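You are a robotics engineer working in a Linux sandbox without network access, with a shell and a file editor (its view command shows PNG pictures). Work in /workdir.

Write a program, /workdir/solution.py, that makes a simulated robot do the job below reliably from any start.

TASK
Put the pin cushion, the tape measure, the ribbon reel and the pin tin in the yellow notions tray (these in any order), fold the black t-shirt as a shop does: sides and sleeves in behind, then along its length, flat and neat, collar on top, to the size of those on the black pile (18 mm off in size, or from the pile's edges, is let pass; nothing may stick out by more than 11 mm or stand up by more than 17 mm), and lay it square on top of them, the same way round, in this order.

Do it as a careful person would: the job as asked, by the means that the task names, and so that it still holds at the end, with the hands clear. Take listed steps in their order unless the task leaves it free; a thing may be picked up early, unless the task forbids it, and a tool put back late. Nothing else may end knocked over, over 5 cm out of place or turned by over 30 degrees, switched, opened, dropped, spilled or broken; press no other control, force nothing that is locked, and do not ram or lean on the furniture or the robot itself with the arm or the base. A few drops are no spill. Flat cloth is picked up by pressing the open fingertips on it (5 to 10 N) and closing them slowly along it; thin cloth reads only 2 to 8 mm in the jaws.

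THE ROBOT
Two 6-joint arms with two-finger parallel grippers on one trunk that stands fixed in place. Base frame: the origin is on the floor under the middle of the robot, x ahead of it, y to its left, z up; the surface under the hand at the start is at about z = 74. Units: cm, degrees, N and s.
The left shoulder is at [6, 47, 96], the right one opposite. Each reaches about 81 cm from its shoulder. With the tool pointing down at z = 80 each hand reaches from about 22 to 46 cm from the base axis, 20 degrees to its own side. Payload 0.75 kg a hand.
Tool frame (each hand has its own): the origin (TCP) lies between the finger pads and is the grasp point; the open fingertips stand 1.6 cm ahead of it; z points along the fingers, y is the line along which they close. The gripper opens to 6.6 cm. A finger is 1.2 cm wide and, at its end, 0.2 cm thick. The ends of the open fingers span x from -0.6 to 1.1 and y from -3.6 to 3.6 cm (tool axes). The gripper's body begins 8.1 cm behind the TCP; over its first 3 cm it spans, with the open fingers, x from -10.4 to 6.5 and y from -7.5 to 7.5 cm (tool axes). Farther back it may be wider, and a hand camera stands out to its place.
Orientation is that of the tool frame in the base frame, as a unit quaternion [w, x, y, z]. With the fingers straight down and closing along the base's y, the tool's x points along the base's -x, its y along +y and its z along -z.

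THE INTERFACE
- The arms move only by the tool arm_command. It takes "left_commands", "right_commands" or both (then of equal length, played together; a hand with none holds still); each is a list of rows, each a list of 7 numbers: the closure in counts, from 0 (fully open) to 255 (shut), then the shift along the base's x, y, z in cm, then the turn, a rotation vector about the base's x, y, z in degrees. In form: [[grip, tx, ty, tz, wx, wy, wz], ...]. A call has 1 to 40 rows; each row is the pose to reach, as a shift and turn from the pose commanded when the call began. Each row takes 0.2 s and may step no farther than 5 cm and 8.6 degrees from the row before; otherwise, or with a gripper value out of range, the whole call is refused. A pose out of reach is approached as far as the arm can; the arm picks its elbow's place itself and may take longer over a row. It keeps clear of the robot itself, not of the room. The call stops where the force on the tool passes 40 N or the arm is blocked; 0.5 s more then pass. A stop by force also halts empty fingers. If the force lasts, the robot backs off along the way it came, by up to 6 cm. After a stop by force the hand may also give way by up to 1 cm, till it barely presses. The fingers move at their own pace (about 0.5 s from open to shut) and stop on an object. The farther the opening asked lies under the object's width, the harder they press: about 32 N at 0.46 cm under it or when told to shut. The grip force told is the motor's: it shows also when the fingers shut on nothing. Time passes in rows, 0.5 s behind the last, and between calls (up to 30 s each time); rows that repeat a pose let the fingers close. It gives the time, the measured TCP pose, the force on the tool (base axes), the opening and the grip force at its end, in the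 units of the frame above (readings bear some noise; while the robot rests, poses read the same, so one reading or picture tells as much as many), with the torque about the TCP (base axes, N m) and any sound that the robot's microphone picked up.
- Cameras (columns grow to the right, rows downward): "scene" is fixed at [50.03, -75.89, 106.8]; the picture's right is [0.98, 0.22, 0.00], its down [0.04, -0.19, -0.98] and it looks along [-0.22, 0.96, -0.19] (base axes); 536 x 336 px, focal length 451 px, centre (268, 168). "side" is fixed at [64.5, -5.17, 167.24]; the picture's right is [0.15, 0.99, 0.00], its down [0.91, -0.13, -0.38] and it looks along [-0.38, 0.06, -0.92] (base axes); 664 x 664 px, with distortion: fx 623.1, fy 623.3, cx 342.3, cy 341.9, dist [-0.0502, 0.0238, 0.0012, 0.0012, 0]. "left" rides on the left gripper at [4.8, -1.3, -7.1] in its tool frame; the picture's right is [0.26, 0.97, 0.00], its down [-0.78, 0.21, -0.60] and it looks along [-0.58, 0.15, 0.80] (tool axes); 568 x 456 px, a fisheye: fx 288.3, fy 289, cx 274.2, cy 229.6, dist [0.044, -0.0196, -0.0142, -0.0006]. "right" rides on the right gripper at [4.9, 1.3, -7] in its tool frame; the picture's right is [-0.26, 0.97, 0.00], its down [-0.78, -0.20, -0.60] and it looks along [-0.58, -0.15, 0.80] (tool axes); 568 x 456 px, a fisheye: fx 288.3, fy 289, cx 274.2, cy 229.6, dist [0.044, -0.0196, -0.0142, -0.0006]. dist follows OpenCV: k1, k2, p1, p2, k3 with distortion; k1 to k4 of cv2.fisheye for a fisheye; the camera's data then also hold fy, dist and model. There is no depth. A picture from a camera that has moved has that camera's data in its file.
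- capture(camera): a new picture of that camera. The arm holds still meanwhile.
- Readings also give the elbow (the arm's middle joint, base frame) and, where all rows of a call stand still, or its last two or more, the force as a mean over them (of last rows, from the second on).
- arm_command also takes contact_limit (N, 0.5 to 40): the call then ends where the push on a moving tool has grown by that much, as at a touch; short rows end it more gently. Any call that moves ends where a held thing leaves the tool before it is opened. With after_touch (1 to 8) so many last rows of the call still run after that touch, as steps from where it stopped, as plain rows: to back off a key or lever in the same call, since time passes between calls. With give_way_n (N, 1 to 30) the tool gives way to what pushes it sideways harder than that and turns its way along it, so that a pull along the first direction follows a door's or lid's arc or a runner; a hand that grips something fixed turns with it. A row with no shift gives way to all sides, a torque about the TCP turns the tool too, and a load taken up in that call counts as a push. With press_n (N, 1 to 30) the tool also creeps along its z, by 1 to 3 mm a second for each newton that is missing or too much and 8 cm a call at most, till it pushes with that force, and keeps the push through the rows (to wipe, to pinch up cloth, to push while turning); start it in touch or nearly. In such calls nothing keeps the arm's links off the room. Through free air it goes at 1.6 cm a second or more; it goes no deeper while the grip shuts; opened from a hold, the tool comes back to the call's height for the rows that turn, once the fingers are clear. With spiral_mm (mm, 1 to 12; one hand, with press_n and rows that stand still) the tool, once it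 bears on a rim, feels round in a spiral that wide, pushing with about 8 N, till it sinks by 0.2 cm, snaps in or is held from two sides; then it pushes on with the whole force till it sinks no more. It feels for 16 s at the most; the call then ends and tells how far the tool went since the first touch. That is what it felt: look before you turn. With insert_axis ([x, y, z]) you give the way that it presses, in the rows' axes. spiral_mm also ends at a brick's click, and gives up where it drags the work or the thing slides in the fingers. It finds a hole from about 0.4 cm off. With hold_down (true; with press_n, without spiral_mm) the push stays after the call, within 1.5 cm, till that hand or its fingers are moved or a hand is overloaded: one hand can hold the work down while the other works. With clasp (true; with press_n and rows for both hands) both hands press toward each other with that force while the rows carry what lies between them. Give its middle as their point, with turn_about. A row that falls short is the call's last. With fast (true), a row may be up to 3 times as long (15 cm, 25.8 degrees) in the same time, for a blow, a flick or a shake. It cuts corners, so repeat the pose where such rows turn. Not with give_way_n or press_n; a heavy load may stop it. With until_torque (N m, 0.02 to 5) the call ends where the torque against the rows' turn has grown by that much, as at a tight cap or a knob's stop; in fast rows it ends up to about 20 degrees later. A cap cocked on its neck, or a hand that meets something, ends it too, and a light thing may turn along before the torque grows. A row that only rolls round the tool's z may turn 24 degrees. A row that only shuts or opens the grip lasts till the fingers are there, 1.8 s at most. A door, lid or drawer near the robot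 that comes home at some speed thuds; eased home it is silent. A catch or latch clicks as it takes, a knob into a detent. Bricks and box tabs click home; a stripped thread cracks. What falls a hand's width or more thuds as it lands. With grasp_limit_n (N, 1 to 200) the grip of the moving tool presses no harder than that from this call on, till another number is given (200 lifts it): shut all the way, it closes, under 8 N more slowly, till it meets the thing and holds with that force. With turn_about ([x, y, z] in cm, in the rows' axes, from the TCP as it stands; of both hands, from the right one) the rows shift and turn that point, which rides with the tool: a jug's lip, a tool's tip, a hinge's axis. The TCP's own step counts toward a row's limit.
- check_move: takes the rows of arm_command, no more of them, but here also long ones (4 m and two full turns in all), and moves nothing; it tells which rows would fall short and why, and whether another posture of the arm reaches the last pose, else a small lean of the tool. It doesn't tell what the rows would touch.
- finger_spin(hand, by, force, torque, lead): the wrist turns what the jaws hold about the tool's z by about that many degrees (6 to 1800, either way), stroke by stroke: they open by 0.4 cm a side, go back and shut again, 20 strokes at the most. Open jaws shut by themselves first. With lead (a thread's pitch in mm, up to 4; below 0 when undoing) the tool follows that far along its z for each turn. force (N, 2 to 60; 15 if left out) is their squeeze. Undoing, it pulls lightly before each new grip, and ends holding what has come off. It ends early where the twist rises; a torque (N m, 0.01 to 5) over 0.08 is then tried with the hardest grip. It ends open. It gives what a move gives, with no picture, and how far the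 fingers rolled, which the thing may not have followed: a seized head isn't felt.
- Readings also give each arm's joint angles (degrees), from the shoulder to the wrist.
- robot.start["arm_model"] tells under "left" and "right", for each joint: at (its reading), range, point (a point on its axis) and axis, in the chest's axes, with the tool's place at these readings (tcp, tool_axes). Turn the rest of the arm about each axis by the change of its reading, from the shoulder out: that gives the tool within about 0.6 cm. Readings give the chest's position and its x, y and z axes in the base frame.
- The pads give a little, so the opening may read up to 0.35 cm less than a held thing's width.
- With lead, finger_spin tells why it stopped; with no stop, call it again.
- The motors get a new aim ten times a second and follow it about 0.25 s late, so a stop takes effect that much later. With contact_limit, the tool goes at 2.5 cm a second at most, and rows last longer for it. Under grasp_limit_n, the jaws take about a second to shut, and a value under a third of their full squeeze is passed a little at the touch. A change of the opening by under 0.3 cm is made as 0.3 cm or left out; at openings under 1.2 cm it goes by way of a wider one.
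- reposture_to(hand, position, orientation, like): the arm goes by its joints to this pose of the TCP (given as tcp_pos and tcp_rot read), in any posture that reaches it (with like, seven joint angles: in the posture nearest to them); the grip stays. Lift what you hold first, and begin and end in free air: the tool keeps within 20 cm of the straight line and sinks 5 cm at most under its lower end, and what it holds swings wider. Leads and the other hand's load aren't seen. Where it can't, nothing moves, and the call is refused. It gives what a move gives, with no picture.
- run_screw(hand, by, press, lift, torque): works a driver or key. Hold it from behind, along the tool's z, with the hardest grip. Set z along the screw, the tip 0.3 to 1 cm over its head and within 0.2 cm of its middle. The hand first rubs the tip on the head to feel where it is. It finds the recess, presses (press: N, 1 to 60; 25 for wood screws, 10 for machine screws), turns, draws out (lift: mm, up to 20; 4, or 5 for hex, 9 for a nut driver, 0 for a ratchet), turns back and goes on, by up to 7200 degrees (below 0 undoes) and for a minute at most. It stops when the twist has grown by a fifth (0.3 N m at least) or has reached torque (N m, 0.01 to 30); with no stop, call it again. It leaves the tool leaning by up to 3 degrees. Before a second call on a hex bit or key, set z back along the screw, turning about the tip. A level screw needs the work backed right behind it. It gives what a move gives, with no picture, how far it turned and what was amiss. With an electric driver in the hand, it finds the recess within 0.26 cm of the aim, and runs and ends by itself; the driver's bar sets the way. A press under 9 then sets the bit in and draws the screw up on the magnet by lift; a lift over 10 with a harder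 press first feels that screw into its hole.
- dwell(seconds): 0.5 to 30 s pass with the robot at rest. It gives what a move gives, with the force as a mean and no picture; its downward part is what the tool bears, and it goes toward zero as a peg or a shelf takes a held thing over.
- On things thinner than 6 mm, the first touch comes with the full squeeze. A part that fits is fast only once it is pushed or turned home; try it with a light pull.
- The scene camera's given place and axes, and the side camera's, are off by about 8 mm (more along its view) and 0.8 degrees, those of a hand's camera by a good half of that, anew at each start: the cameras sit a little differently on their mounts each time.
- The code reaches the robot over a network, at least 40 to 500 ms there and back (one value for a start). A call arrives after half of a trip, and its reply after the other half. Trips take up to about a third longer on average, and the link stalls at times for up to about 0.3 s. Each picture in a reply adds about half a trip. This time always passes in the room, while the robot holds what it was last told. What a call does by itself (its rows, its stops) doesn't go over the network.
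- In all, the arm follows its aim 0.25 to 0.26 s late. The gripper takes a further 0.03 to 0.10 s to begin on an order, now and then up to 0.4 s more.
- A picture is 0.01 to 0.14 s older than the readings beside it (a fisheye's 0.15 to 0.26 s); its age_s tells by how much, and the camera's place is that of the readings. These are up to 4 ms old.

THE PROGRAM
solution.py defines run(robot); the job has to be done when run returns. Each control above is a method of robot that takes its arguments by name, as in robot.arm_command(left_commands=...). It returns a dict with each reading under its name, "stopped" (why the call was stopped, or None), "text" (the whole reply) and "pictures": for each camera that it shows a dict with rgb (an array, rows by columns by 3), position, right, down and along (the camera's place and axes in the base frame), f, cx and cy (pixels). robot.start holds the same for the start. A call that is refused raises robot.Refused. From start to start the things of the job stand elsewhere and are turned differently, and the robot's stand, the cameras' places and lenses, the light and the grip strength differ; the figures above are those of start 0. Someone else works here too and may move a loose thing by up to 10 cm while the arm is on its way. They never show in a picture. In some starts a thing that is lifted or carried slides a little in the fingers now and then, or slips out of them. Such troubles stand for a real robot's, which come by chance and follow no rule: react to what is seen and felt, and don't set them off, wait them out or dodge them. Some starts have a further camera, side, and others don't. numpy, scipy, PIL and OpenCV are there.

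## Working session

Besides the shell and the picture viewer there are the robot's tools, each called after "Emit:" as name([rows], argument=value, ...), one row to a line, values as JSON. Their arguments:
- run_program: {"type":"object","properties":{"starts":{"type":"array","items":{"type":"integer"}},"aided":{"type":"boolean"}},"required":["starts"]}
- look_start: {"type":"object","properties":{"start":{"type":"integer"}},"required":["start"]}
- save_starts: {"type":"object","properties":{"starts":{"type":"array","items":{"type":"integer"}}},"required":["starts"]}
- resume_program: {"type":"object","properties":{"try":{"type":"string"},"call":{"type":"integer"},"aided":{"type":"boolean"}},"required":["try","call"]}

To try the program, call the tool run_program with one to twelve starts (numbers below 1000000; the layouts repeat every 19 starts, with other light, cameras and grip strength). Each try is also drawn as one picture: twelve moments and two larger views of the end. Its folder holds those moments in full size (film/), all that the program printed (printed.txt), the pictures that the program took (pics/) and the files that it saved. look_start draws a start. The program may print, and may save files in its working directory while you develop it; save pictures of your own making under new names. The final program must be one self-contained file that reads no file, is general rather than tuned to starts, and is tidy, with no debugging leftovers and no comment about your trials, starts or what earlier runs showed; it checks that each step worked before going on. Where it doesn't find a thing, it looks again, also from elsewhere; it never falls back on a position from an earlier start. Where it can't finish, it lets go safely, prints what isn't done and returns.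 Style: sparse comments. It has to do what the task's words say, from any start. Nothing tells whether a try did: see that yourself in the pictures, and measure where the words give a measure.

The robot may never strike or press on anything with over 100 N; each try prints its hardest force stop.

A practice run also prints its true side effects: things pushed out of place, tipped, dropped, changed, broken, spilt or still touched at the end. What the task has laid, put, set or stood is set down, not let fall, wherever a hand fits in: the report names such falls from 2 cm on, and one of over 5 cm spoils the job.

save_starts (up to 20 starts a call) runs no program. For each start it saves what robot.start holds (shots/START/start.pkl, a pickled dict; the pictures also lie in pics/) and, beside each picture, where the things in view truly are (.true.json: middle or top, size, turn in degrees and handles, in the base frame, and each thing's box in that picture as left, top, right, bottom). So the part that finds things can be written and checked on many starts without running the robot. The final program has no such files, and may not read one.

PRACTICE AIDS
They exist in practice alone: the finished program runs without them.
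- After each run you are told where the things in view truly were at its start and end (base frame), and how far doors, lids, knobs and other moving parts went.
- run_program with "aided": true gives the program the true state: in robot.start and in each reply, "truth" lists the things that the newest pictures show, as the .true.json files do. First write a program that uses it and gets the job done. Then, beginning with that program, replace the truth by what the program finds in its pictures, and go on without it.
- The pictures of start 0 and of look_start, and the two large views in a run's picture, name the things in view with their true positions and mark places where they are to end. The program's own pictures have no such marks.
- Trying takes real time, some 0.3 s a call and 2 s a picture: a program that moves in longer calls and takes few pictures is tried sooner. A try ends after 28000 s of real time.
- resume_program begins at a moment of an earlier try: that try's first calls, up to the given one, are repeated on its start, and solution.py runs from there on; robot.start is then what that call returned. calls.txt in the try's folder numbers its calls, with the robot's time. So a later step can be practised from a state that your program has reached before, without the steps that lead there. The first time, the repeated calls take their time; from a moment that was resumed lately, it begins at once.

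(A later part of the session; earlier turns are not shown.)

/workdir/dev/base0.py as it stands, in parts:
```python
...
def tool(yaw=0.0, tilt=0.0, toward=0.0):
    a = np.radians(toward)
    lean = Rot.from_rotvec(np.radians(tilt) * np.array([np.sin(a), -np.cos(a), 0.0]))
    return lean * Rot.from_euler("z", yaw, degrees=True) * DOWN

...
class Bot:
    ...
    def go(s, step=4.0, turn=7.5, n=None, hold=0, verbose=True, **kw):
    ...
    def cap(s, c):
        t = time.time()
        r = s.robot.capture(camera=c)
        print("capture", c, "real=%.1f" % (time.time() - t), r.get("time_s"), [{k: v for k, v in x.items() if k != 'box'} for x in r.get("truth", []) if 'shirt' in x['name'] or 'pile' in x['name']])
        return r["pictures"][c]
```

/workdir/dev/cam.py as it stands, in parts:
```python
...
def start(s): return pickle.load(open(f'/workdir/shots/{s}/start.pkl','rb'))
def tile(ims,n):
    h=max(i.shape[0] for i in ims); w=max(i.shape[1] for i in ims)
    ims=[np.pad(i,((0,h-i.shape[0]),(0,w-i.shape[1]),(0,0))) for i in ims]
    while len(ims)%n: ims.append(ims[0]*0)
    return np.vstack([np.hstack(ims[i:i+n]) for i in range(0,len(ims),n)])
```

View /workdir/runs/004_start0/film.png

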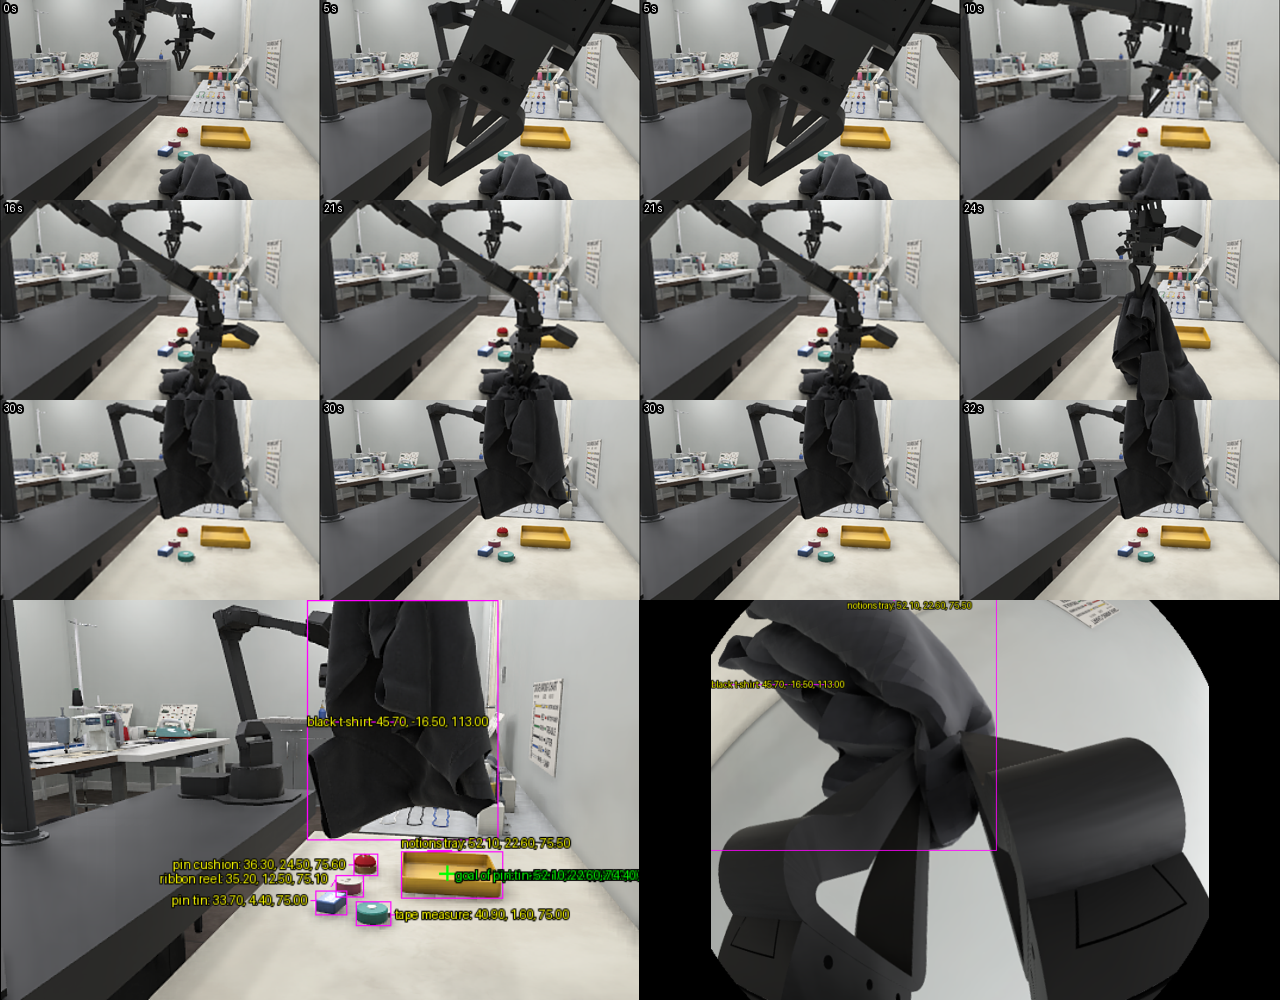

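```bash
cd /workdir/dev; python3 -c "
from cam import *
P='../runs/004_start0/pics/'
def g(n,s=1.3):
    im=cv2.imread(P+n+'.png'); im=(255*(im/255.)**.55).astype(np.uint8); return cv2.resize(im,None,fx=s,fy=s,interpolation=cv2.INTER_CUBIC)
cv2.imwrite('../tmp/m.png',tile([g(n) for n in ['002_right','006_right','009_right','011_right','026_left']]+[g('024_side',.9)],2))
"
```

```text
(no output)
```

View /workdir/tmp/m.png

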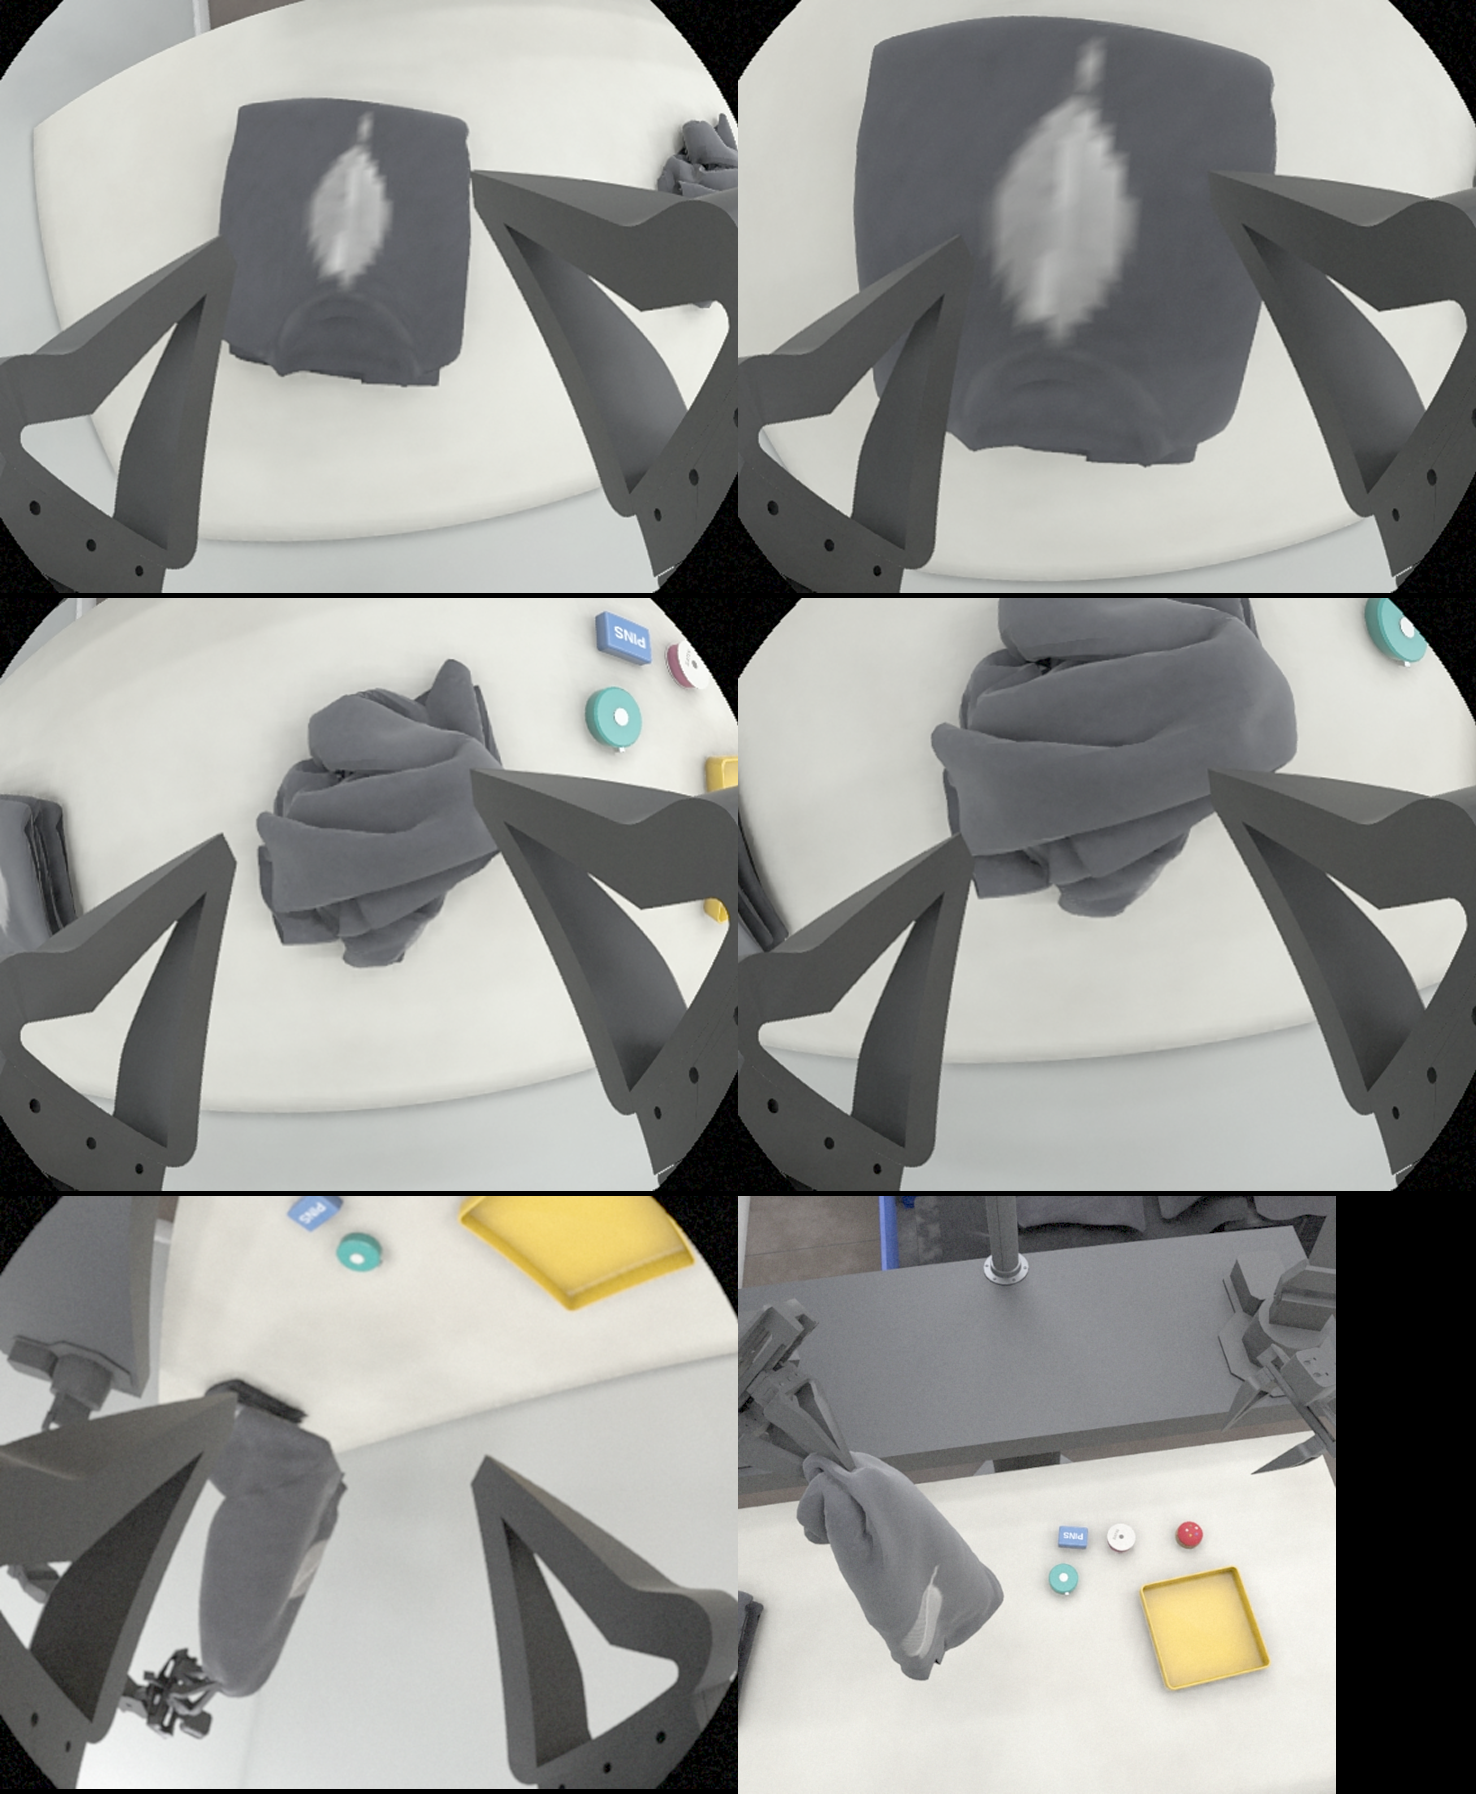

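```bash
which gcc g++ cc clang tcc rustc go as ld; python3 -V; pip list 2>/dev/null; lscpu | egrep "Model name|Flags" | cut -c1-900
```

```text
Python 3.13.15which: no gcc in (/usr/local/sbin:/usr/local/bin:/usr/sbin:/usr/bin:/sbin:/bin)
which: no g++ in (/usr/local/sbin:/usr/local/bin:/usr/sbin:/usr/bin:/sbin:/bin)
which: no cc in (/usr/local/sbin:/usr/local/bin:/usr/sbin:/usr/bin:/sbin:/bin)
which: no clang in (/usr/local/sbin:/usr/local/bin:/usr/sbin:/usr/bin:/sbin:/bin)
which: no tcc in (/usr/local/sbin:/usr/local/bin:/usr/sbin:/usr/bin:/sbin:/bin)
which: no rustc in (/usr/local/sbin:/usr/local/bin:/usr/sbin:/usr/bin:/sbin:/bin)
which: no go in (/usr/local/sbin:/usr/local/bin:/usr/sbin:/usr/bin:/sbin:/bin)
which: no as in (/usr/local/sbin:/usr/local/bin:/usr/sbin:/usr/bin:/sbin:/bin)
which: no ld in (/usr/local/sbin:/usr/local/bin:/usr/sbin:/usr/bin:/sbin:/bin)
bash: lscpu: command not found
```

```bash
cd /workdir; cat dev/base0.py > solution.py; cat >> solution.py <<'EOF'

def shirt(b, cam="side"):
    r = b.robot.capture(camera=cam)
    t = [x for x in r["truth"] if "shirt" in x["name"]]
    print(cam, t and {k: t[0][k] for k in ("own_corners", "neck", "lies_open", "top_z", "corners")})
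    return t[0] if t else None

def run(robot):
    print("wall", time.time())
    b = Bot(robot)
    T = {t["name"]: t for t in robot.start["truth"]}
    s = T["black t-shirt"]
    c = np.array(s["centre"])
    k = int(round(c[0] * 10)) % 3
    print("mode", k)
    p = np.array(s["own_corners"][3])
    u = (p - c)[:2]
    if k == 1:
        p = np.array(s["neck"]); u = (p - c)[:2]
    u /= np.linalg.norm(u)
    p[:2] -= u * (0.0 if k == 0 else 1.0)
    yaw = (np.degrees(np.arctan2(u[1], u[0])) + 90) % 180 - 90
    b.go(right=([p[0], p[1], 84], tool(yaw), 0), left=([35, 30, 105], None, 0))
    b.cap("right")
    b.go(right=([p[0], p[1], 77.0], None, 0), step=2.5)
    b.go(right=(None, None, 0), n=1, press_n=7)
    b.go(right=(None, None, 255), n=1, press_n=7)
    b.cap("right")
    b.go(right=([42, -15, 138], tool(0, 75, 45), 255), left=([35, 28, 105], tool(-70, 60, -70), 0), step=4.5)
    shirt(b); b.cap("scene"); b.cap("left")
    print("wall", time.time())
EOF
```

```text
(no output)
```

Emit:
run_program(starts=[0,2,10], aided=true)

```text
start 0: the program ran to its end; ended at 14 s after 10 calls; force stops 0; side effects: fold tee is still touched; picture: runs/005_start0/film.png
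truly, at the start (base frame, cm): pin cushion middle [36.3, 24.5, 75.6], turned -104.0 degrees; yellow notions tray top [52.1, 22.6, 74.4], turned 93.0 degrees; tape measure middle [40.9, 1.6, 75.0], turned 3.0 degrees; ribbon reel middle [35.2, 12.5, 75.1], turned 147.0 degrees; pin tin middle [33.7, 4.4, 75.0], turned -103.0 degrees; black t-shirt middle [47.1, -18.7, 77.0], its own corners (two of the hem, then the upper outer ends) [[39.0, -18.8, 74.2], [46.7, -21.8, 74.4], [48.2, -27.3, 74.1], [39.4, -11.6, 74.1]], the middle of its top edge [57.3, -18.5, 74.9], 18% lying open; notions tray middle [52.1, 22.6, 75.5], turned -87.0 degrees
truly, at the end (base frame, cm): pin cushion middle [36.3, 24.5, 75.6], turned -104.0 degrees; yellow notions tray top [52.1, 22.6, 74.4], turned 93.0 degrees; tape measure middle [40.9, 1.6, 75.0], turned 3.0 degrees; ribbon reel middle [35.2, 12.5, 75.1], turned 147.0 degrees; pin tin middle [33.7, 4.4, 75.0], turned -103.0 degrees; black t-shirt middle [44.6, -14.0, 112.8], its own corners (two of the hem, then the upper outer ends) [[49.5, -8.3, 106.8], [37.4, -12.0, 89.3], [46.2, -15.9, 90.5], [43.9, -11.2, 130.5]], the middle of its top edge [50.6, -10.0, 113.0], 10% lying open; notions tray middle [52.1, 22.6, 75.5], turned -87.0 degrees
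l=2.7 right cmd [ 39.4 -11.6  84. ] err [-0.57 -0.5   0.02] rot [-0.8  0.1  0.2] F [-2.3, -2.4, 0.0] w 6.61 None
t=2.2 real=2.7 left cmd [ 35.  30. 105.] err [ 0.32 -0.23 -0.12] rot [-0.2  0.1  0.1] F [2.6, -2.0, -0.4] w 6.61 None
capture right real=1.9 None [{'name': 'black t-shirt', 'centre': [47.1, -18.7, 77.0], 'corners': [[35.6, -12.0, 75.5], [48.9, -29.2, 75.3], [58.9, -19.2, 74.6], [44.4, -9.0, 74.9]], 'top_z': 82.8, 'own_corners': [[39.0, -18.8, 74.2], [46.7, -21.8, 74.4], [48.2, -27.3, 74.1], [39.4, -11.6, 74.1]], 'lies_open': 0.18, 'neck': [57.3, -18.5, 74.9]}]
t=4.3 real=1.5 right cmd [ 39.4 -11.6  77. ] err [-0.16 -0.11  0.43] rot [-0.1 -0.6  0.1] F [0.0, 0.5, 0.7] w 6.61 None
t=5.4 real=2.0 right cmd [ 39.24 -11.72  77.04] err [0. 0. 0.] rot [0. 0. 0.] F [0.7, 0.7, 1.8] w 6.61 None
t=7.9 real=15.5 right cmd [ 39.35 -11.63  76.07] err [0. 0. 0.] rot [0. 0. 0.] F [-1.6, -2.1, 11.5] w 0.32 None
capture right real=4.0 None [{'name': 'black t-shirt', 'centre': [47.0, -18.6, 77.0], 'corners': [[36.8, -11.9, 75.1], [48.9, -29.2, 75.3], [58.9, -19.2, 74.6], [43.3, -8.8, 74.6]], 'top_z': 82.8, 'own_corners': [[39.0, -18.6, 74.1], [46.7, -21.8, 74.4], [48.2, -27.3, 74.1], [39.6, -11.1, 74.0]], 'lies_open': 0.17, 'neck': [57.3, -18.5, 74.9]}]
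t=12.3 real=32.1 right cmd [ 42. -15. 138.] err [ 0.33  0.2  -1.34] rot [-0.8  0.9 -0.2] F [-1.8, -2.2, -4.5] w 0.28 None
t=12.3 real=32.1 left cmd [ 35.  28. 105.] err [ 0.08 -0.08  0.42] rot [-0.3  0.1 -0.5] F [0.0, -0.9, 0.3] w 6.61 None
side {'own_corners': [[49.2, -7.9, 106.8], [37.4, -11.6, 89.2], [45.5, -15.2, 90.4], [43.9, -11.1, 130.5]], 'neck': [50.3, -9.6, 113.0], 'lies_open': 0.1, 'top_z': 136.8, 'corners': [[36.5, -9.9, 91.5], [41.0, -22.3, 96.7], [54.8, -12.3, 110.0], [44.0, -5.9, 100.0]]}
capture scene real=4.4 None [{'name': 'black t-shirt', 'centre': [44.8, -15.1, 112.8], 'corners': [[37.4, -12.5, 91.2], [41.2, -24.6, 97.2], [55.4, -14.8, 110.1], [46.4, -7.1, 130.4]], 'top_z': 136.8, 'own_corners': [[50.3, -9.8, 106.6], [38.6, -14.2, 89.0], [46.4, -18.2, 90.6], [44.0, -11.4, 130.4]], 'lies_open': 0.1, 'neck': [51.1, -11.3, 112.9]}]
capture left real=4.1 None [{'name': 'black t-shirt', 'centre': [44.6, -14.3, 112.8], 'corners': [[36.9, -11.5, 91.4], [42.6, -23.7, 97.5], [54.8, -12.3, 110.0], [46.0, -6.8, 130.7]], 'top_z': 136.8, 'own_corners': [[48.7, -8.5, 106.7], [38.1, -13.1, 89.1], [46.2, -17.0, 90.5], [43.8, -11.3, 130.5]], 'lies_open': 0.1, 'neck': [50.0, -9.9, 112.9]}]
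wall 1798389073.7712762

start 2: the program ran to its end; ended at 9 s after 10 calls; force stops 0; side effects: none; picture: runs/005_start2/film.png
truly, at the start (base frame, cm): pin cushion middle [42.5, 35.1, 75.6], turned -86.0 degrees; yellow notions tray top [59.3, 21.1, 74.4], turned 58.0 degrees; tape measure middle [42.1, 15.5, 75.0], turned -54.0 degrees; ribbon reel middle [37.0, 26.9, 75.1], turned -101.0 degrees; pin tin middle [30.9, 17.5, 75.0], turned -132.0 degrees; black t-shirt middle [54.2, -8.5, 77.0], its own corners (two of the hem, then the upper outer ends) [[46.5, -6.2, 74.2], [53.0, -11.3, 74.4], [52.7, -17.0, 74.1], [49.0, 0.6, 74.1]], the middle of its top edge [64.0, -11.4, 74.9], 18% lying open; notions tray middle [59.3, 21.1, 75.5], turned -122.0 degrees
truly, at the end (base frame, cm): pin cushion middle [42.5, 35.1, 75.6], turned -86.0 degrees; yellow notions tray top [59.3, 21.1, 74.4], turned 58.0 degrees; tape measure middle [42.1, 15.5, 75.0], turned -54.0 degrees; ribbon reel middle [37.0, 26.9, 75.1], turned -101.0 degrees; pin tin middle [30.9, 17.5, 75.0], turned -132.0 degrees; black t-shirt middle [54.2, -8.5, 77.0], its own corners (two of the hem, then the upper outer ends) [[46.5, -6.2, 74.2], [53.0, -11.3, 74.4], [52.7, -17.0, 74.1], [49.0, 0.6, 74.1]], the middle of its top edge [64.0, -11.4, 74.9], 18% lying open; notions tray middle [59.3, 21.1, 75.5], turned -122.0 degrees
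wall 1798388998.350566
mode 2
t=1.9 real=2.2 right cmd [49.5  -0.27 84.  ] err [-6.41 -1.57  6.95] rot [-0.4  0.4 26.3] F [-1.5, -3.5, 1.3] w 6.6 None
t=1.9 real=2.2 left cmd [ 35.  30. 105.] err [-0.43 -2.    0.95] rot [0.2 0.5 0. ] F [3.2, -1.4, 1.2] w 6.6 None
capture right real=1.9 None [{'name': 'black t-shirt', 'centre': [54.2, -8.5, 77.0], 'corners': [[45.3, 1.4, 75.5], [52.8, -19.1, 75.3], [65.4, -12.6, 74.6], [54.6, 1.5, 74.9]], 'top_z': 82.8, 'own_corners': [[46.5, -6.2, 74.2], [53.0, -11.3, 74.4], [52.7, -17.0, 74.1], [49.0, 0.6, 74.1]], 'lies_open': 0.18, 'neck': [64.0, -11.4, 74.9]}]
t=3.3 real=1.4 right cmd [49.5  -0.27 77.  ] err [-6.7  -1.8   5.54] rot [-1.2  1.1 26.3] F [5.3, 6.9, 0.0] w 6.6 None
t=4.1 real=0.9 right cmd [42.84 -2.05 82.36] err [0. 0. 0.] rot [0. 0. 0.] F [5.8, 5.8, -0.4] w 6.6 None
t=5.4 real=1.5 right cmd [42.84 -2.19 82.41] err [0. 0. 0.] rot [0. 0. 0.] F [-0.5, -1.0, -0.4] w 0.0 None
capture right real=2.0 None [{'name': 'black t-shirt', 'centre': [54.2, -8.5, 77.0], 'corners': [[45.3, 1.4, 75.5], [52.8, -19.1, 75.3], [65.4, -12.6, 74.6], [54.6, 1.5, 74.9]], 'top_z': 82.8, 'own_corners': [[46.5, -6.2, 74.2], [53.0, -11.3, 74.4], [52.7, -17.0, 74.1], [49.0, 0.6, 74.1]], 'lies_open': 0.18, 'neck': [64.0, -11.4, 74.9]}]
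t=8.8 real=3.8 right cmd [ 42. -15. 138.] err [0.58 0.88 0.71] rot [1.1 0.2 1.1] F [-3.1, -2.1, -3.0] w 0.0 None
t=8.8 real=3.8 left cmd [ 35.  28. 105.] err [-0.48 -1.76  1.5 ] rot [-0.   0.  -0.6] F [-0.2, -0.5, 1.2] w 6.6 None
side {'own_corners': [[46.5, -6.2, 74.2], [53.0, -11.3, 74.4], [52.7, -17.0, 74.1], [49.0, 0.6, 74.1]], 'neck': [64.0, -11.4, 74.9], 'lies_open': 0.18, 'top_z': 82.8, 'corners': [[45.3, 1.4, 75.5], [52.8, -19.1, 75.3], [65.4, -12.6, 74.6], [54.6, 1.5, 74.9]]}
capture scene real=0.8 None [{'name': 'black t-shirt', 'centre': [54.2, -8.5, 77.0], 'corners': [[45.3, 1.4, 75.5], [52.8, -19.1, 75.3], [65.4, -12.6, 74.6], [54.6, 1.5, 74.9]], 'top_z': 82.8, 'own_corners': [[46.5, -6.2, 74.2], [53.0, -11.3, 74.4], [52.7, -17.0, 74.1], [49.0, 0.6, 74.1]], 'lies_open': 0.18, 'neck': [64.0, -11.4, 74.9]}]
capture left real=1.6 None [{'name': 'black t-shirt', 'centre': [54.2, -8.5, 77.0], 'corners': [[45.3, 1.4, 75.5], [52.8, -19.1, 75.3], [65.4, -12.6, 74.6], [54.6, 1.5, 74.9]], 'top_z': 82.8, 'own_corners': [[46.5, -6.2, 74.2], [53.0, -11.3, 74.4], [52.7, -17.0, 74.1], [49.0, 0.6, 74.1]], 'lies_open': 0.18, 'neck': [64.0, -11.4, 74.9]}]
wall 1798389016.0885854

start 10: the program ran to its end; ended at 15 s after 10 calls; force stops 0; side effects: fold tee is still touched; picture: runs/005_start10/film.png
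truly, at the start (base frame, cm): pin cushion middle [48.7, 24.2, 75.6], turned -123.0 degrees; yellow notions tray top [66.9, 18.6, 74.4], turned 56.0 degrees; tape measure middle [43.9, 3.9, 75.0], turned -24.0 degrees; ribbon reel middle [36.3, 14.5, 75.1], turned -65.0 degrees; pin tin middle [34.8, 5.1, 75.0], turned -149.0 degrees; black t-shirt middle [51.4, -23.0, 77.0], its own corners (two of the hem, then the upper outer ends) [[43.7, -20.8, 74.2], [50.2, -25.9, 74.4], [50.1, -31.6, 74.1], [46.1, -14.0, 74.1]], the middle of its top edge [61.3, -25.7, 74.9], 18% lying open
truly, at the end (base frame, cm): pin cushion middle [48.7, 24.2, 75.6], turned -123.0 degrees; yellow notions tray top [66.9, 18.6, 74.4], turned 56.0 degrees; tape measure middle [43.9, 3.9, 75.0], turned -24.0 degrees; ribbon reel middle [36.3, 14.5, 75.1], turned -65.0 degrees; pin tin middle [34.8, 5.1, 75.0], turned -149.0 degrees; black t-shirt middle [42.0, -13.4, 118.1], its own corners (two of the hem, then the upper outer ends) [[42.2, -17.1, 95.4], [41.1, -14.5, 97.4], [47.6, -17.4, 114.7], [41.1, -7.1, 111.5]], the middle of its top edge [46.7, -8.3, 133.9], 9% lying open
ed black t-shirt', 'centre': [57.3, -60.9, 77.1], 'size': [21.5, 24.4, 2.1], 'yaw': -72.0, 'tilt': 0, 'foot_top_z': [75.9, 78.3]}]
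t=4.3 real=4.2 right cmd [ 60.34 -25.44  77.  ] err [-0.23 -0.07  0.47] rot [ 0.4  0.1 -0. ] F [-0.9, 0.3, 1.0] w 6.61 None
t=5.2 real=7.7 right cmd [ 60.15 -25.49  77.22] err [0. 0. 0.] rot [0. 0. 0.] F [-0.8, -0.1, 2.2] w 6.61 None
t=10.8 real=46.0 right cmd [ 60.22 -25.51  76.37] err [0. 0. 0.] rot [0. 0. 0.] F [-2.0, -1.2, 7.4] w 0.46 None
capture right real=3.2 None [{'name': 'black t-shirt', 'centre': [51.8, -22.8, 76.8], 'corners': [[42.2, -13.3, 75.4], [53.7, -33.9, 75.6], [63.3, -23.9, 74.5], [45.8, -11.9, 74.7]], 'top_z': 82.7, 'own_corners': [[43.7, -20.8, 74.2], [50.3, -25.9, 74.3], [50.4, -31.6, 74.1], [46.1, -14.0, 74.1]], 'lies_open': 0.18, 'neck': [61.8, -23.4, 75.2]}, {'name': 'folded black t-shirt', 'centre': [57.7, -60.0, 75.0], 'size': [21.5, 24.4, 2.1], 'yaw': -75.0, 'tilt': 0, 'foot_top_z': [73.8, 76.2]}, {'name': 'folded black t-shirt', 'centre': [56.7, -60.7, 79.2], 'size': [21.5, 24.4, 2.1], 'yaw': -73.0, 'tilt': 0, 'foot_top_z': [78.1, 80.2]}, {'name': 'folded black t-shirt', 'centre': [57.3, -60.9, 77.1], 'size': [21.5, 24.4, 2.1], 'yaw': -72.0, 'tilt': 0, 'foot_top_z': [75.9, 78.3]}]
t=14.7 real=26.6 right cmd [ 42. -15. 138.] err [ 0.37  0.29 -1.07] rot [-0.6  1.1  0.2] F [-2.0, -2.0, -3.6] w 0.43 None
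t=14.7 real=26.6 left cmd [ 35.  28. 105.] err [ 0.   -0.07  0.4 ] rot [-0.   0.  -0.6] F [0.0, -0.3, 0.1] w 6.61 None
side {'own_corners': [[40.9, -12.8, 95.1], [39.6, -10.6, 97.4], [47.0, -15.8, 114.3], [40.6, -4.9, 112.2]], 'neck': [46.8, -8.2, 134.1], 'lies_open': 0.1, 'top_z': 138.0, 'corners': [[35.0, -3.1, 101.3], [34.9, -18.8, 118.2], [46.5, -17.0, 113.4], [44.9, -5.2, 123.5]]}
capture scene real=1.9 None [{'name': 'black t-shirt', 'centre': [41.4, -12.9, 118.1], 'corners': [[34.1, -19.2, 118.6], [46.2, -18.3, 113.5], [48.1, -8.7, 135.1], [35.5, -5.4, 100.7]], 'top_z': 138.0, 'own_corners': [[40.3, -15.3, 95.2], [39.3, -12.9, 97.3], [46.7, -17.0, 114.4], [40.5, -6.5, 111.7]], 'lies_open': 0.09, 'neck': [46.8, -8.4, 133.9]}]
capture left real=2.7 None [{'name': 'black t-shirt', 'centre': [41.8, -13.6, 118.1], 'corners': [[33.9, -19.0, 118.7], [46.9, -18.9, 113.8], [48.8, -9.6, 134.0], [36.8, -6.8, 100.2]], 'top_z': 138.0, 'own_corners': [[41.4, -17.6, 95.4], [40.5, -15.0, 97.4], [47.4, -17.6, 114.6], [40.9, -7.2, 111.5]], 'lies_open': 0.09, 'neck': [46.6, -8.3, 134.0]}]
wall 1798389100.1819823
```

```bash
cd /workdir/runs; for d in $(ls -d * | tail -3); do echo $d; cut -c1-300 $d/printed.txt; done
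```

```text
005_start0
wall 1798389000.971228
mode 0
t=2.2 real=2.7 right cmd [ 39.4 -11.6  84. ] err [-0.57 -0.5   0.02] rot [-0.8  0.1  0.2] F [-2.3, -2.4, 0.0] w 6.61 None
t=2.2 real=2.7 left cmd [ 35.  30. 105.] err [ 0.32 -0.23 -0.12] rot [-0.2  0.1  0.1] F [2.6, -2.0, -0.4] w 6.61 None
capture right real=1.9 None [{'name': 'black t-shirt', 'centre': [47.1, -18.7, 77.0], 'corners': [[35.6, -12.0, 75.5], [48.9, -29.2, 75.3], [58.9, -19.2, 74.6], [44.4, -9.0, 74.9]], 'top_z': 82.8, 'own_corners': [[39.0, -18.8, 74.2], [46.7, -21.8, 74.4], [48.2, -27.3, 74.1], [39.4, -11.6, 74.1]], 'l
t=4.3 real=1.5 right cmd [ 39.4 -11.6  77. ] err [-0.16 -0.11  0.43] rot [-0.1 -0.6  0.1] F [0.0, 0.5, 0.7] w 6.61 None
t=5.4 real=2.0 right cmd [ 39.24 -11.72  77.04] err [0. 0. 0.] rot [0. 0. 0.] F [0.7, 0.7, 1.8] w 6.61 None
t=7.9 real=15.5 right cmd [ 39.35 -11.63  76.07] err [0. 0. 0.] rot [0. 0. 0.] F [-1.6, -2.1, 11.5] w 0.32 None
capture right real=4.0 None [{'name': 'black t-shirt', 'centre': [47.0, -18.6, 77.0], 'corners': [[36.8, -11.9, 75.1], [48.9, -29.2, 75.3], [58.9, -19.2, 74.6], [43.3, -8.8, 74.6]], 'top_z': 82.8, 'own_corners': [[39.0, -18.6, 74.1], [46.7, -21.8, 74.4], [48.2, -27.3, 74.1], [39.6, -11.1, 74.0]], 'l
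t=12.3 real=32.1 right cmd [ 42. -15. 138.] err [ 0.33  0.2  -1.34] rot [-0.8  0.9 -0.2] F [-1.8, -2.2, -4.5] w 0.28 None
t=12.3 real=32.1 left cmd [ 35.  28. 105.] err [ 0.08 -0.08  0.42] rot [-0.3  0.1 -0.5] F [0.0, -0.9, 0.3] w 6.61 None
side {'own_corners': [[49.2, -7.9, 106.8], [37.4, -11.6, 89.2], [45.5, -15.2, 90.4], [43.9, -11.1, 130.5]], 'neck': [50.3, -9.6, 113.0], 'lies_open': 0.1, 'top_z': 136.8, 'corners': [[36.5, -9.9, 91.5], [41.0, -22.3, 96.7], [54.8, -12.3, 110.0], [44.0, -5.9, 100.0]]}
capture scene real=4.4 None [{'name': 'black t-shirt', 'centre': [44.8, -15.1, 112.8], 'corners': [[37.4, -12.5, 91.2], [41.2, -24.6, 97.2], [55.4, -14.8, 110.1], [46.4, -7.1, 130.4]], 'top_z': 136.8, 'own_corners': [[50.3, -9.8, 106.6], [38.6, -14.2, 89.0], [46.4, -18.2, 90.6], [44.0, -11.4, 130.4]
capture left real=4.1 None [{'name': 'black t-shirt', 'centre': [44.6, -14.3, 112.8], 'corners': [[36.9, -11.5, 91.4], [42.6, -23.7, 97.5], [54.8, -12.3, 110.0], [46.0, -6.8, 130.7]], 'top_z': 136.8, 'own_corners': [[48.7, -8.5, 106.7], [38.1, -13.1, 89.1], [46.2, -17.0, 90.5], [43.8, -11.3, 130.5]]
wall 1798389073.7712762
005_start10
wall 1798389001.1062045
mode 1
t=2.9 real=2.8 right cmd [ 60.34 -25.44  84.  ] err [-0.31 -0.13  0.02] rot [ 0.2  0.3 -0.4] F [-7.0, -2.3, 0.3] w 6.61 None
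t=2.9 real=2.8 left cmd [ 35.  30. 105.] err [ 0.1  -0.11 -0.05] rot [ 0.1  0.6 -0.1] F [2.1, -2.3, 1.0] w 6.61 None
capture right real=1.9 None [{'name': 'black t-shirt', 'centre': [51.4, -23.0, 77.0], 'corners': [[42.3, -13.3, 75.5], [50.2, -33.6, 75.3], [62.7, -26.9, 74.6], [51.6, -13.0, 74.9]], 'top_z': 82.8, 'own_corners': [[43.7, -20.8, 74.2], [50.2, -25.9, 74.4], [50.1, -31.6, 74.1], [46.1, -14.0, 74.1]], '
t=4.3 real=4.2 right cmd [ 60.34 -25.44  77.  ] err [-0.23 -0.07  0.47] rot [ 0.4  0.1 -0. ] F [-0.9, 0.3, 1.0] w 6.61 None
t=5.2 real=7.7 right cmd [ 60.15 -25.49  77.22] err [0. 0. 0.] rot [0. 0. 0.] F [-0.8, -0.1, 2.2] w 6.61 None
t=10.8 real=46.0 right cmd [ 60.22 -25.51  76.37] err [0. 0. 0.] rot [0. 0. 0.] F [-2.0, -1.2, 7.4] w 0.46 None
capture right real=3.2 None [{'name': 'black t-shirt', 'centre': [51.8, -22.8, 76.8], 'corners': [[42.2, -13.3, 75.4], [53.7, -33.9, 75.6], [63.3, -23.9, 74.5], [45.8, -11.9, 74.7]], 'top_z': 82.7, 'own_corners': [[43.7, -20.8, 74.2], [50.3, -25.9, 74.3], [50.4, -31.6, 74.1], [46.1, -14.0, 74.1]], '
t=14.7 real=26.6 right cmd [ 42. -15. 138.] err [ 0.37  0.29 -1.07] rot [-0.6  1.1  0.2] F [-2.0, -2.0, -3.6] w 0.43 None
t=14.7 real=26.6 left cmd [ 35.  28. 105.] err [ 0.   -0.07  0.4 ] rot [-0.   0.  -0.6] F [0.0, -0.3, 0.1] w 6.61 None
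side {'own_corners': [[40.9, -12.8, 95.1], [39.6, -10.6, 97.4], [47.0, -15.8, 114.3], [40.6, -4.9, 112.2]], 'neck': [46.8, -8.2, 134.1], 'lies_open': 0.1, 'top_z': 138.0, 'corners': [[35.0, -3.1, 101.3], [34.9, -18.8, 118.2], [46.5, -17.0, 113.4], [44.9, -5.2, 123.5]]}
capture scene real=1.9 None [{'name': 'black t-shirt', 'centre': [41.4, -12.9, 118.1], 'corners': [[34.1, -19.2, 118.6], [46.2, -18.3, 113.5], [48.1, -8.7, 135.1], [35.5, -5.4, 100.7]], 'top_z': 138.0, 'own_corners': [[40.3, -15.3, 95.2], [39.3, -12.9, 97.3], [46.7, -17.0, 114.4], [40.5, -6.5, 111.7
capture left real=2.7 None [{'name': 'black t-shirt', 'centre': [41.8, -13.6, 118.1], 'corners': [[33.9, -19.0, 118.7], [46.9, -18.9, 113.8], [48.8, -9.6, 134.0], [36.8, -6.8, 100.2]], 'top_z': 138.0, 'own_corners': [[41.4, -17.6, 95.4], [40.5, -15.0, 97.4], [47.4, -17.6, 114.6], [40.9, -7.2, 111.5]
wall 1798389100.1819823
005_start2
wall 1798388998.350566
mode 2
t=1.9 real=2.2 right cmd [49.5  -0.27 84.  ] err [-6.41 -1.57  6.95] rot [-0.4  0.4 26.3] F [-1.5, -3.5, 1.3] w 6.6 None
t=1.9 real=2.2 left cmd [ 35.  30. 105.] err [-0.43 -2.    0.95] rot [0.2 0.5 0. ] F [3.2, -1.4, 1.2] w 6.6 None
capture right real=1.9 None [{'name': 'black t-shirt', 'centre': [54.2, -8.5, 77.0], 'corners': [[45.3, 1.4, 75.5], [52.8, -19.1, 75.3], [65.4, -12.6, 74.6], [54.6, 1.5, 74.9]], 'top_z': 82.8, 'own_corners': [[46.5, -6.2, 74.2], [53.0, -11.3, 74.4], [52.7, -17.0, 74.1], [49.0, 0.6, 74.1]], 'lies_ope
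t=3.3 real=1.4 right cmd [49.5  -0.27 77.  ] err [-6.7  -1.8   5.54] rot [-1.2  1.1 26.3] F [5.3, 6.9, 0.0] w 6.6 None
t=4.1 real=0.9 right cmd [42.84 -2.05 82.36] err [0. 0. 0.] rot [0. 0. 0.] F [5.8, 5.8, -0.4] w 6.6 None
t=5.4 real=1.5 right cmd [42.84 -2.19 82.41] err [0. 0. 0.] rot [0. 0. 0.] F [-0.5, -1.0, -0.4] w 0.0 None
capture right real=2.0 None [{'name': 'black t-shirt', 'centre': [54.2, -8.5, 77.0], 'corners': [[45.3, 1.4, 75.5], [52.8, -19.1, 75.3], [65.4, -12.6, 74.6], [54.6, 1.5, 74.9]], 'top_z': 82.8, 'own_corners': [[46.5, -6.2, 74.2], [53.0, -11.3, 74.4], [52.7, -17.0, 74.1], [49.0, 0.6, 74.1]], 'lies_ope
t=8.8 real=3.8 right cmd [ 42. -15. 138.] err [0.58 0.88 0.71] rot [1.1 0.2 1.1] F [-3.1, -2.1, -3.0] w 0.0 None
t=8.8 real=3.8 left cmd [ 35.  28. 105.] err [-0.48 -1.76  1.5 ] rot [-0.   0.  -0.6] F [-0.2, -0.5, 1.2] w 6.6 None
side {'own_corners': [[46.5, -6.2, 74.2], [53.0, -11.3, 74.4], [52.7, -17.0, 74.1], [49.0, 0.6, 74.1]], 'neck': [64.0, -11.4, 74.9], 'lies_open': 0.18, 'top_z': 82.8, 'corners': [[45.3, 1.4, 75.5], [52.8, -19.1, 75.3], [65.4, -12.6, 74.6], [54.6, 1.5, 74.9]]}
capture scene real=0.8 None [{'name': 'black t-shirt', 'centre': [54.2, -8.5, 77.0], 'corners': [[45.3, 1.4, 75.5], [52.8, -19.1, 75.3], [65.4, -12.6, 74.6], [54.6, 1.5, 74.9]], 'top_z': 82.8, 'own_corners': [[46.5, -6.2, 74.2], [53.0, -11.3, 74.4], [52.7, -17.0, 74.1], [49.0, 0.6, 74.1]], 'lies_ope
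capture left real=1.6 None [{'name': 'black t-shirt', 'centre': [54.2, -8.5, 77.0], 'corners': [[45.3, 1.4, 75.5], [52.8, -19.1, 75.3], [65.4, -12.6, 74.6], [54.6, 1.5, 74.9]], 'top_z': 82.8, 'own_corners': [[46.5, -6.2, 74.2], [53.0, -11.3, 74.4], [52.7, -17.0, 74.1], [49.0, 0.6, 74.1]], 'lies_open
wall 1798389016.0885854
```

```bash
cd /workdir/dev; cat >> cam.py <<'EOF'
def gam(im,g=.55,s=1):
    im=(255*(im/255.)**g).astype(np.uint8)
    return im if s==1 else cv2.resize(im,None,fx=s,fy=s,interpolation=cv2.INTER_CUBIC if s>1 else cv2.INTER_AREA)
EOF
python3 -c "
from cam import *
ims=[]
for r in ['005_start0','005_start10']:
    fs=sorted(glob.glob('../runs/'+r+'/pics/*.png'))[4:]
    print(fs)
    for f in fs[1:]:
        im=cv2.imread(f); 
        if 'left' in f: im=im[::-1,::-1]
        ims.append(gam(im,s=500/im.shape[1]))
cv2.imwrite('../tmp/m.png',tile(ims,4))
"
```

```text
['../runs/005_start0/pics/002_right.png', '../runs/005_start0/pics/007_right.png', '../runs/005_start0/pics/010_side.png', '../runs/005_start0/pics/011_scene.png', '../runs/005_start0/pics/012_left.png']
['../runs/005_start10/pics/002_right.png', '../runs/005_start10/pics/008_right.png', '../runs/005_start10/pics/010_side.png', '../runs/005_start10/pics/011_scene.png', '../runs/005_start10/pics/012_left.png']
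```

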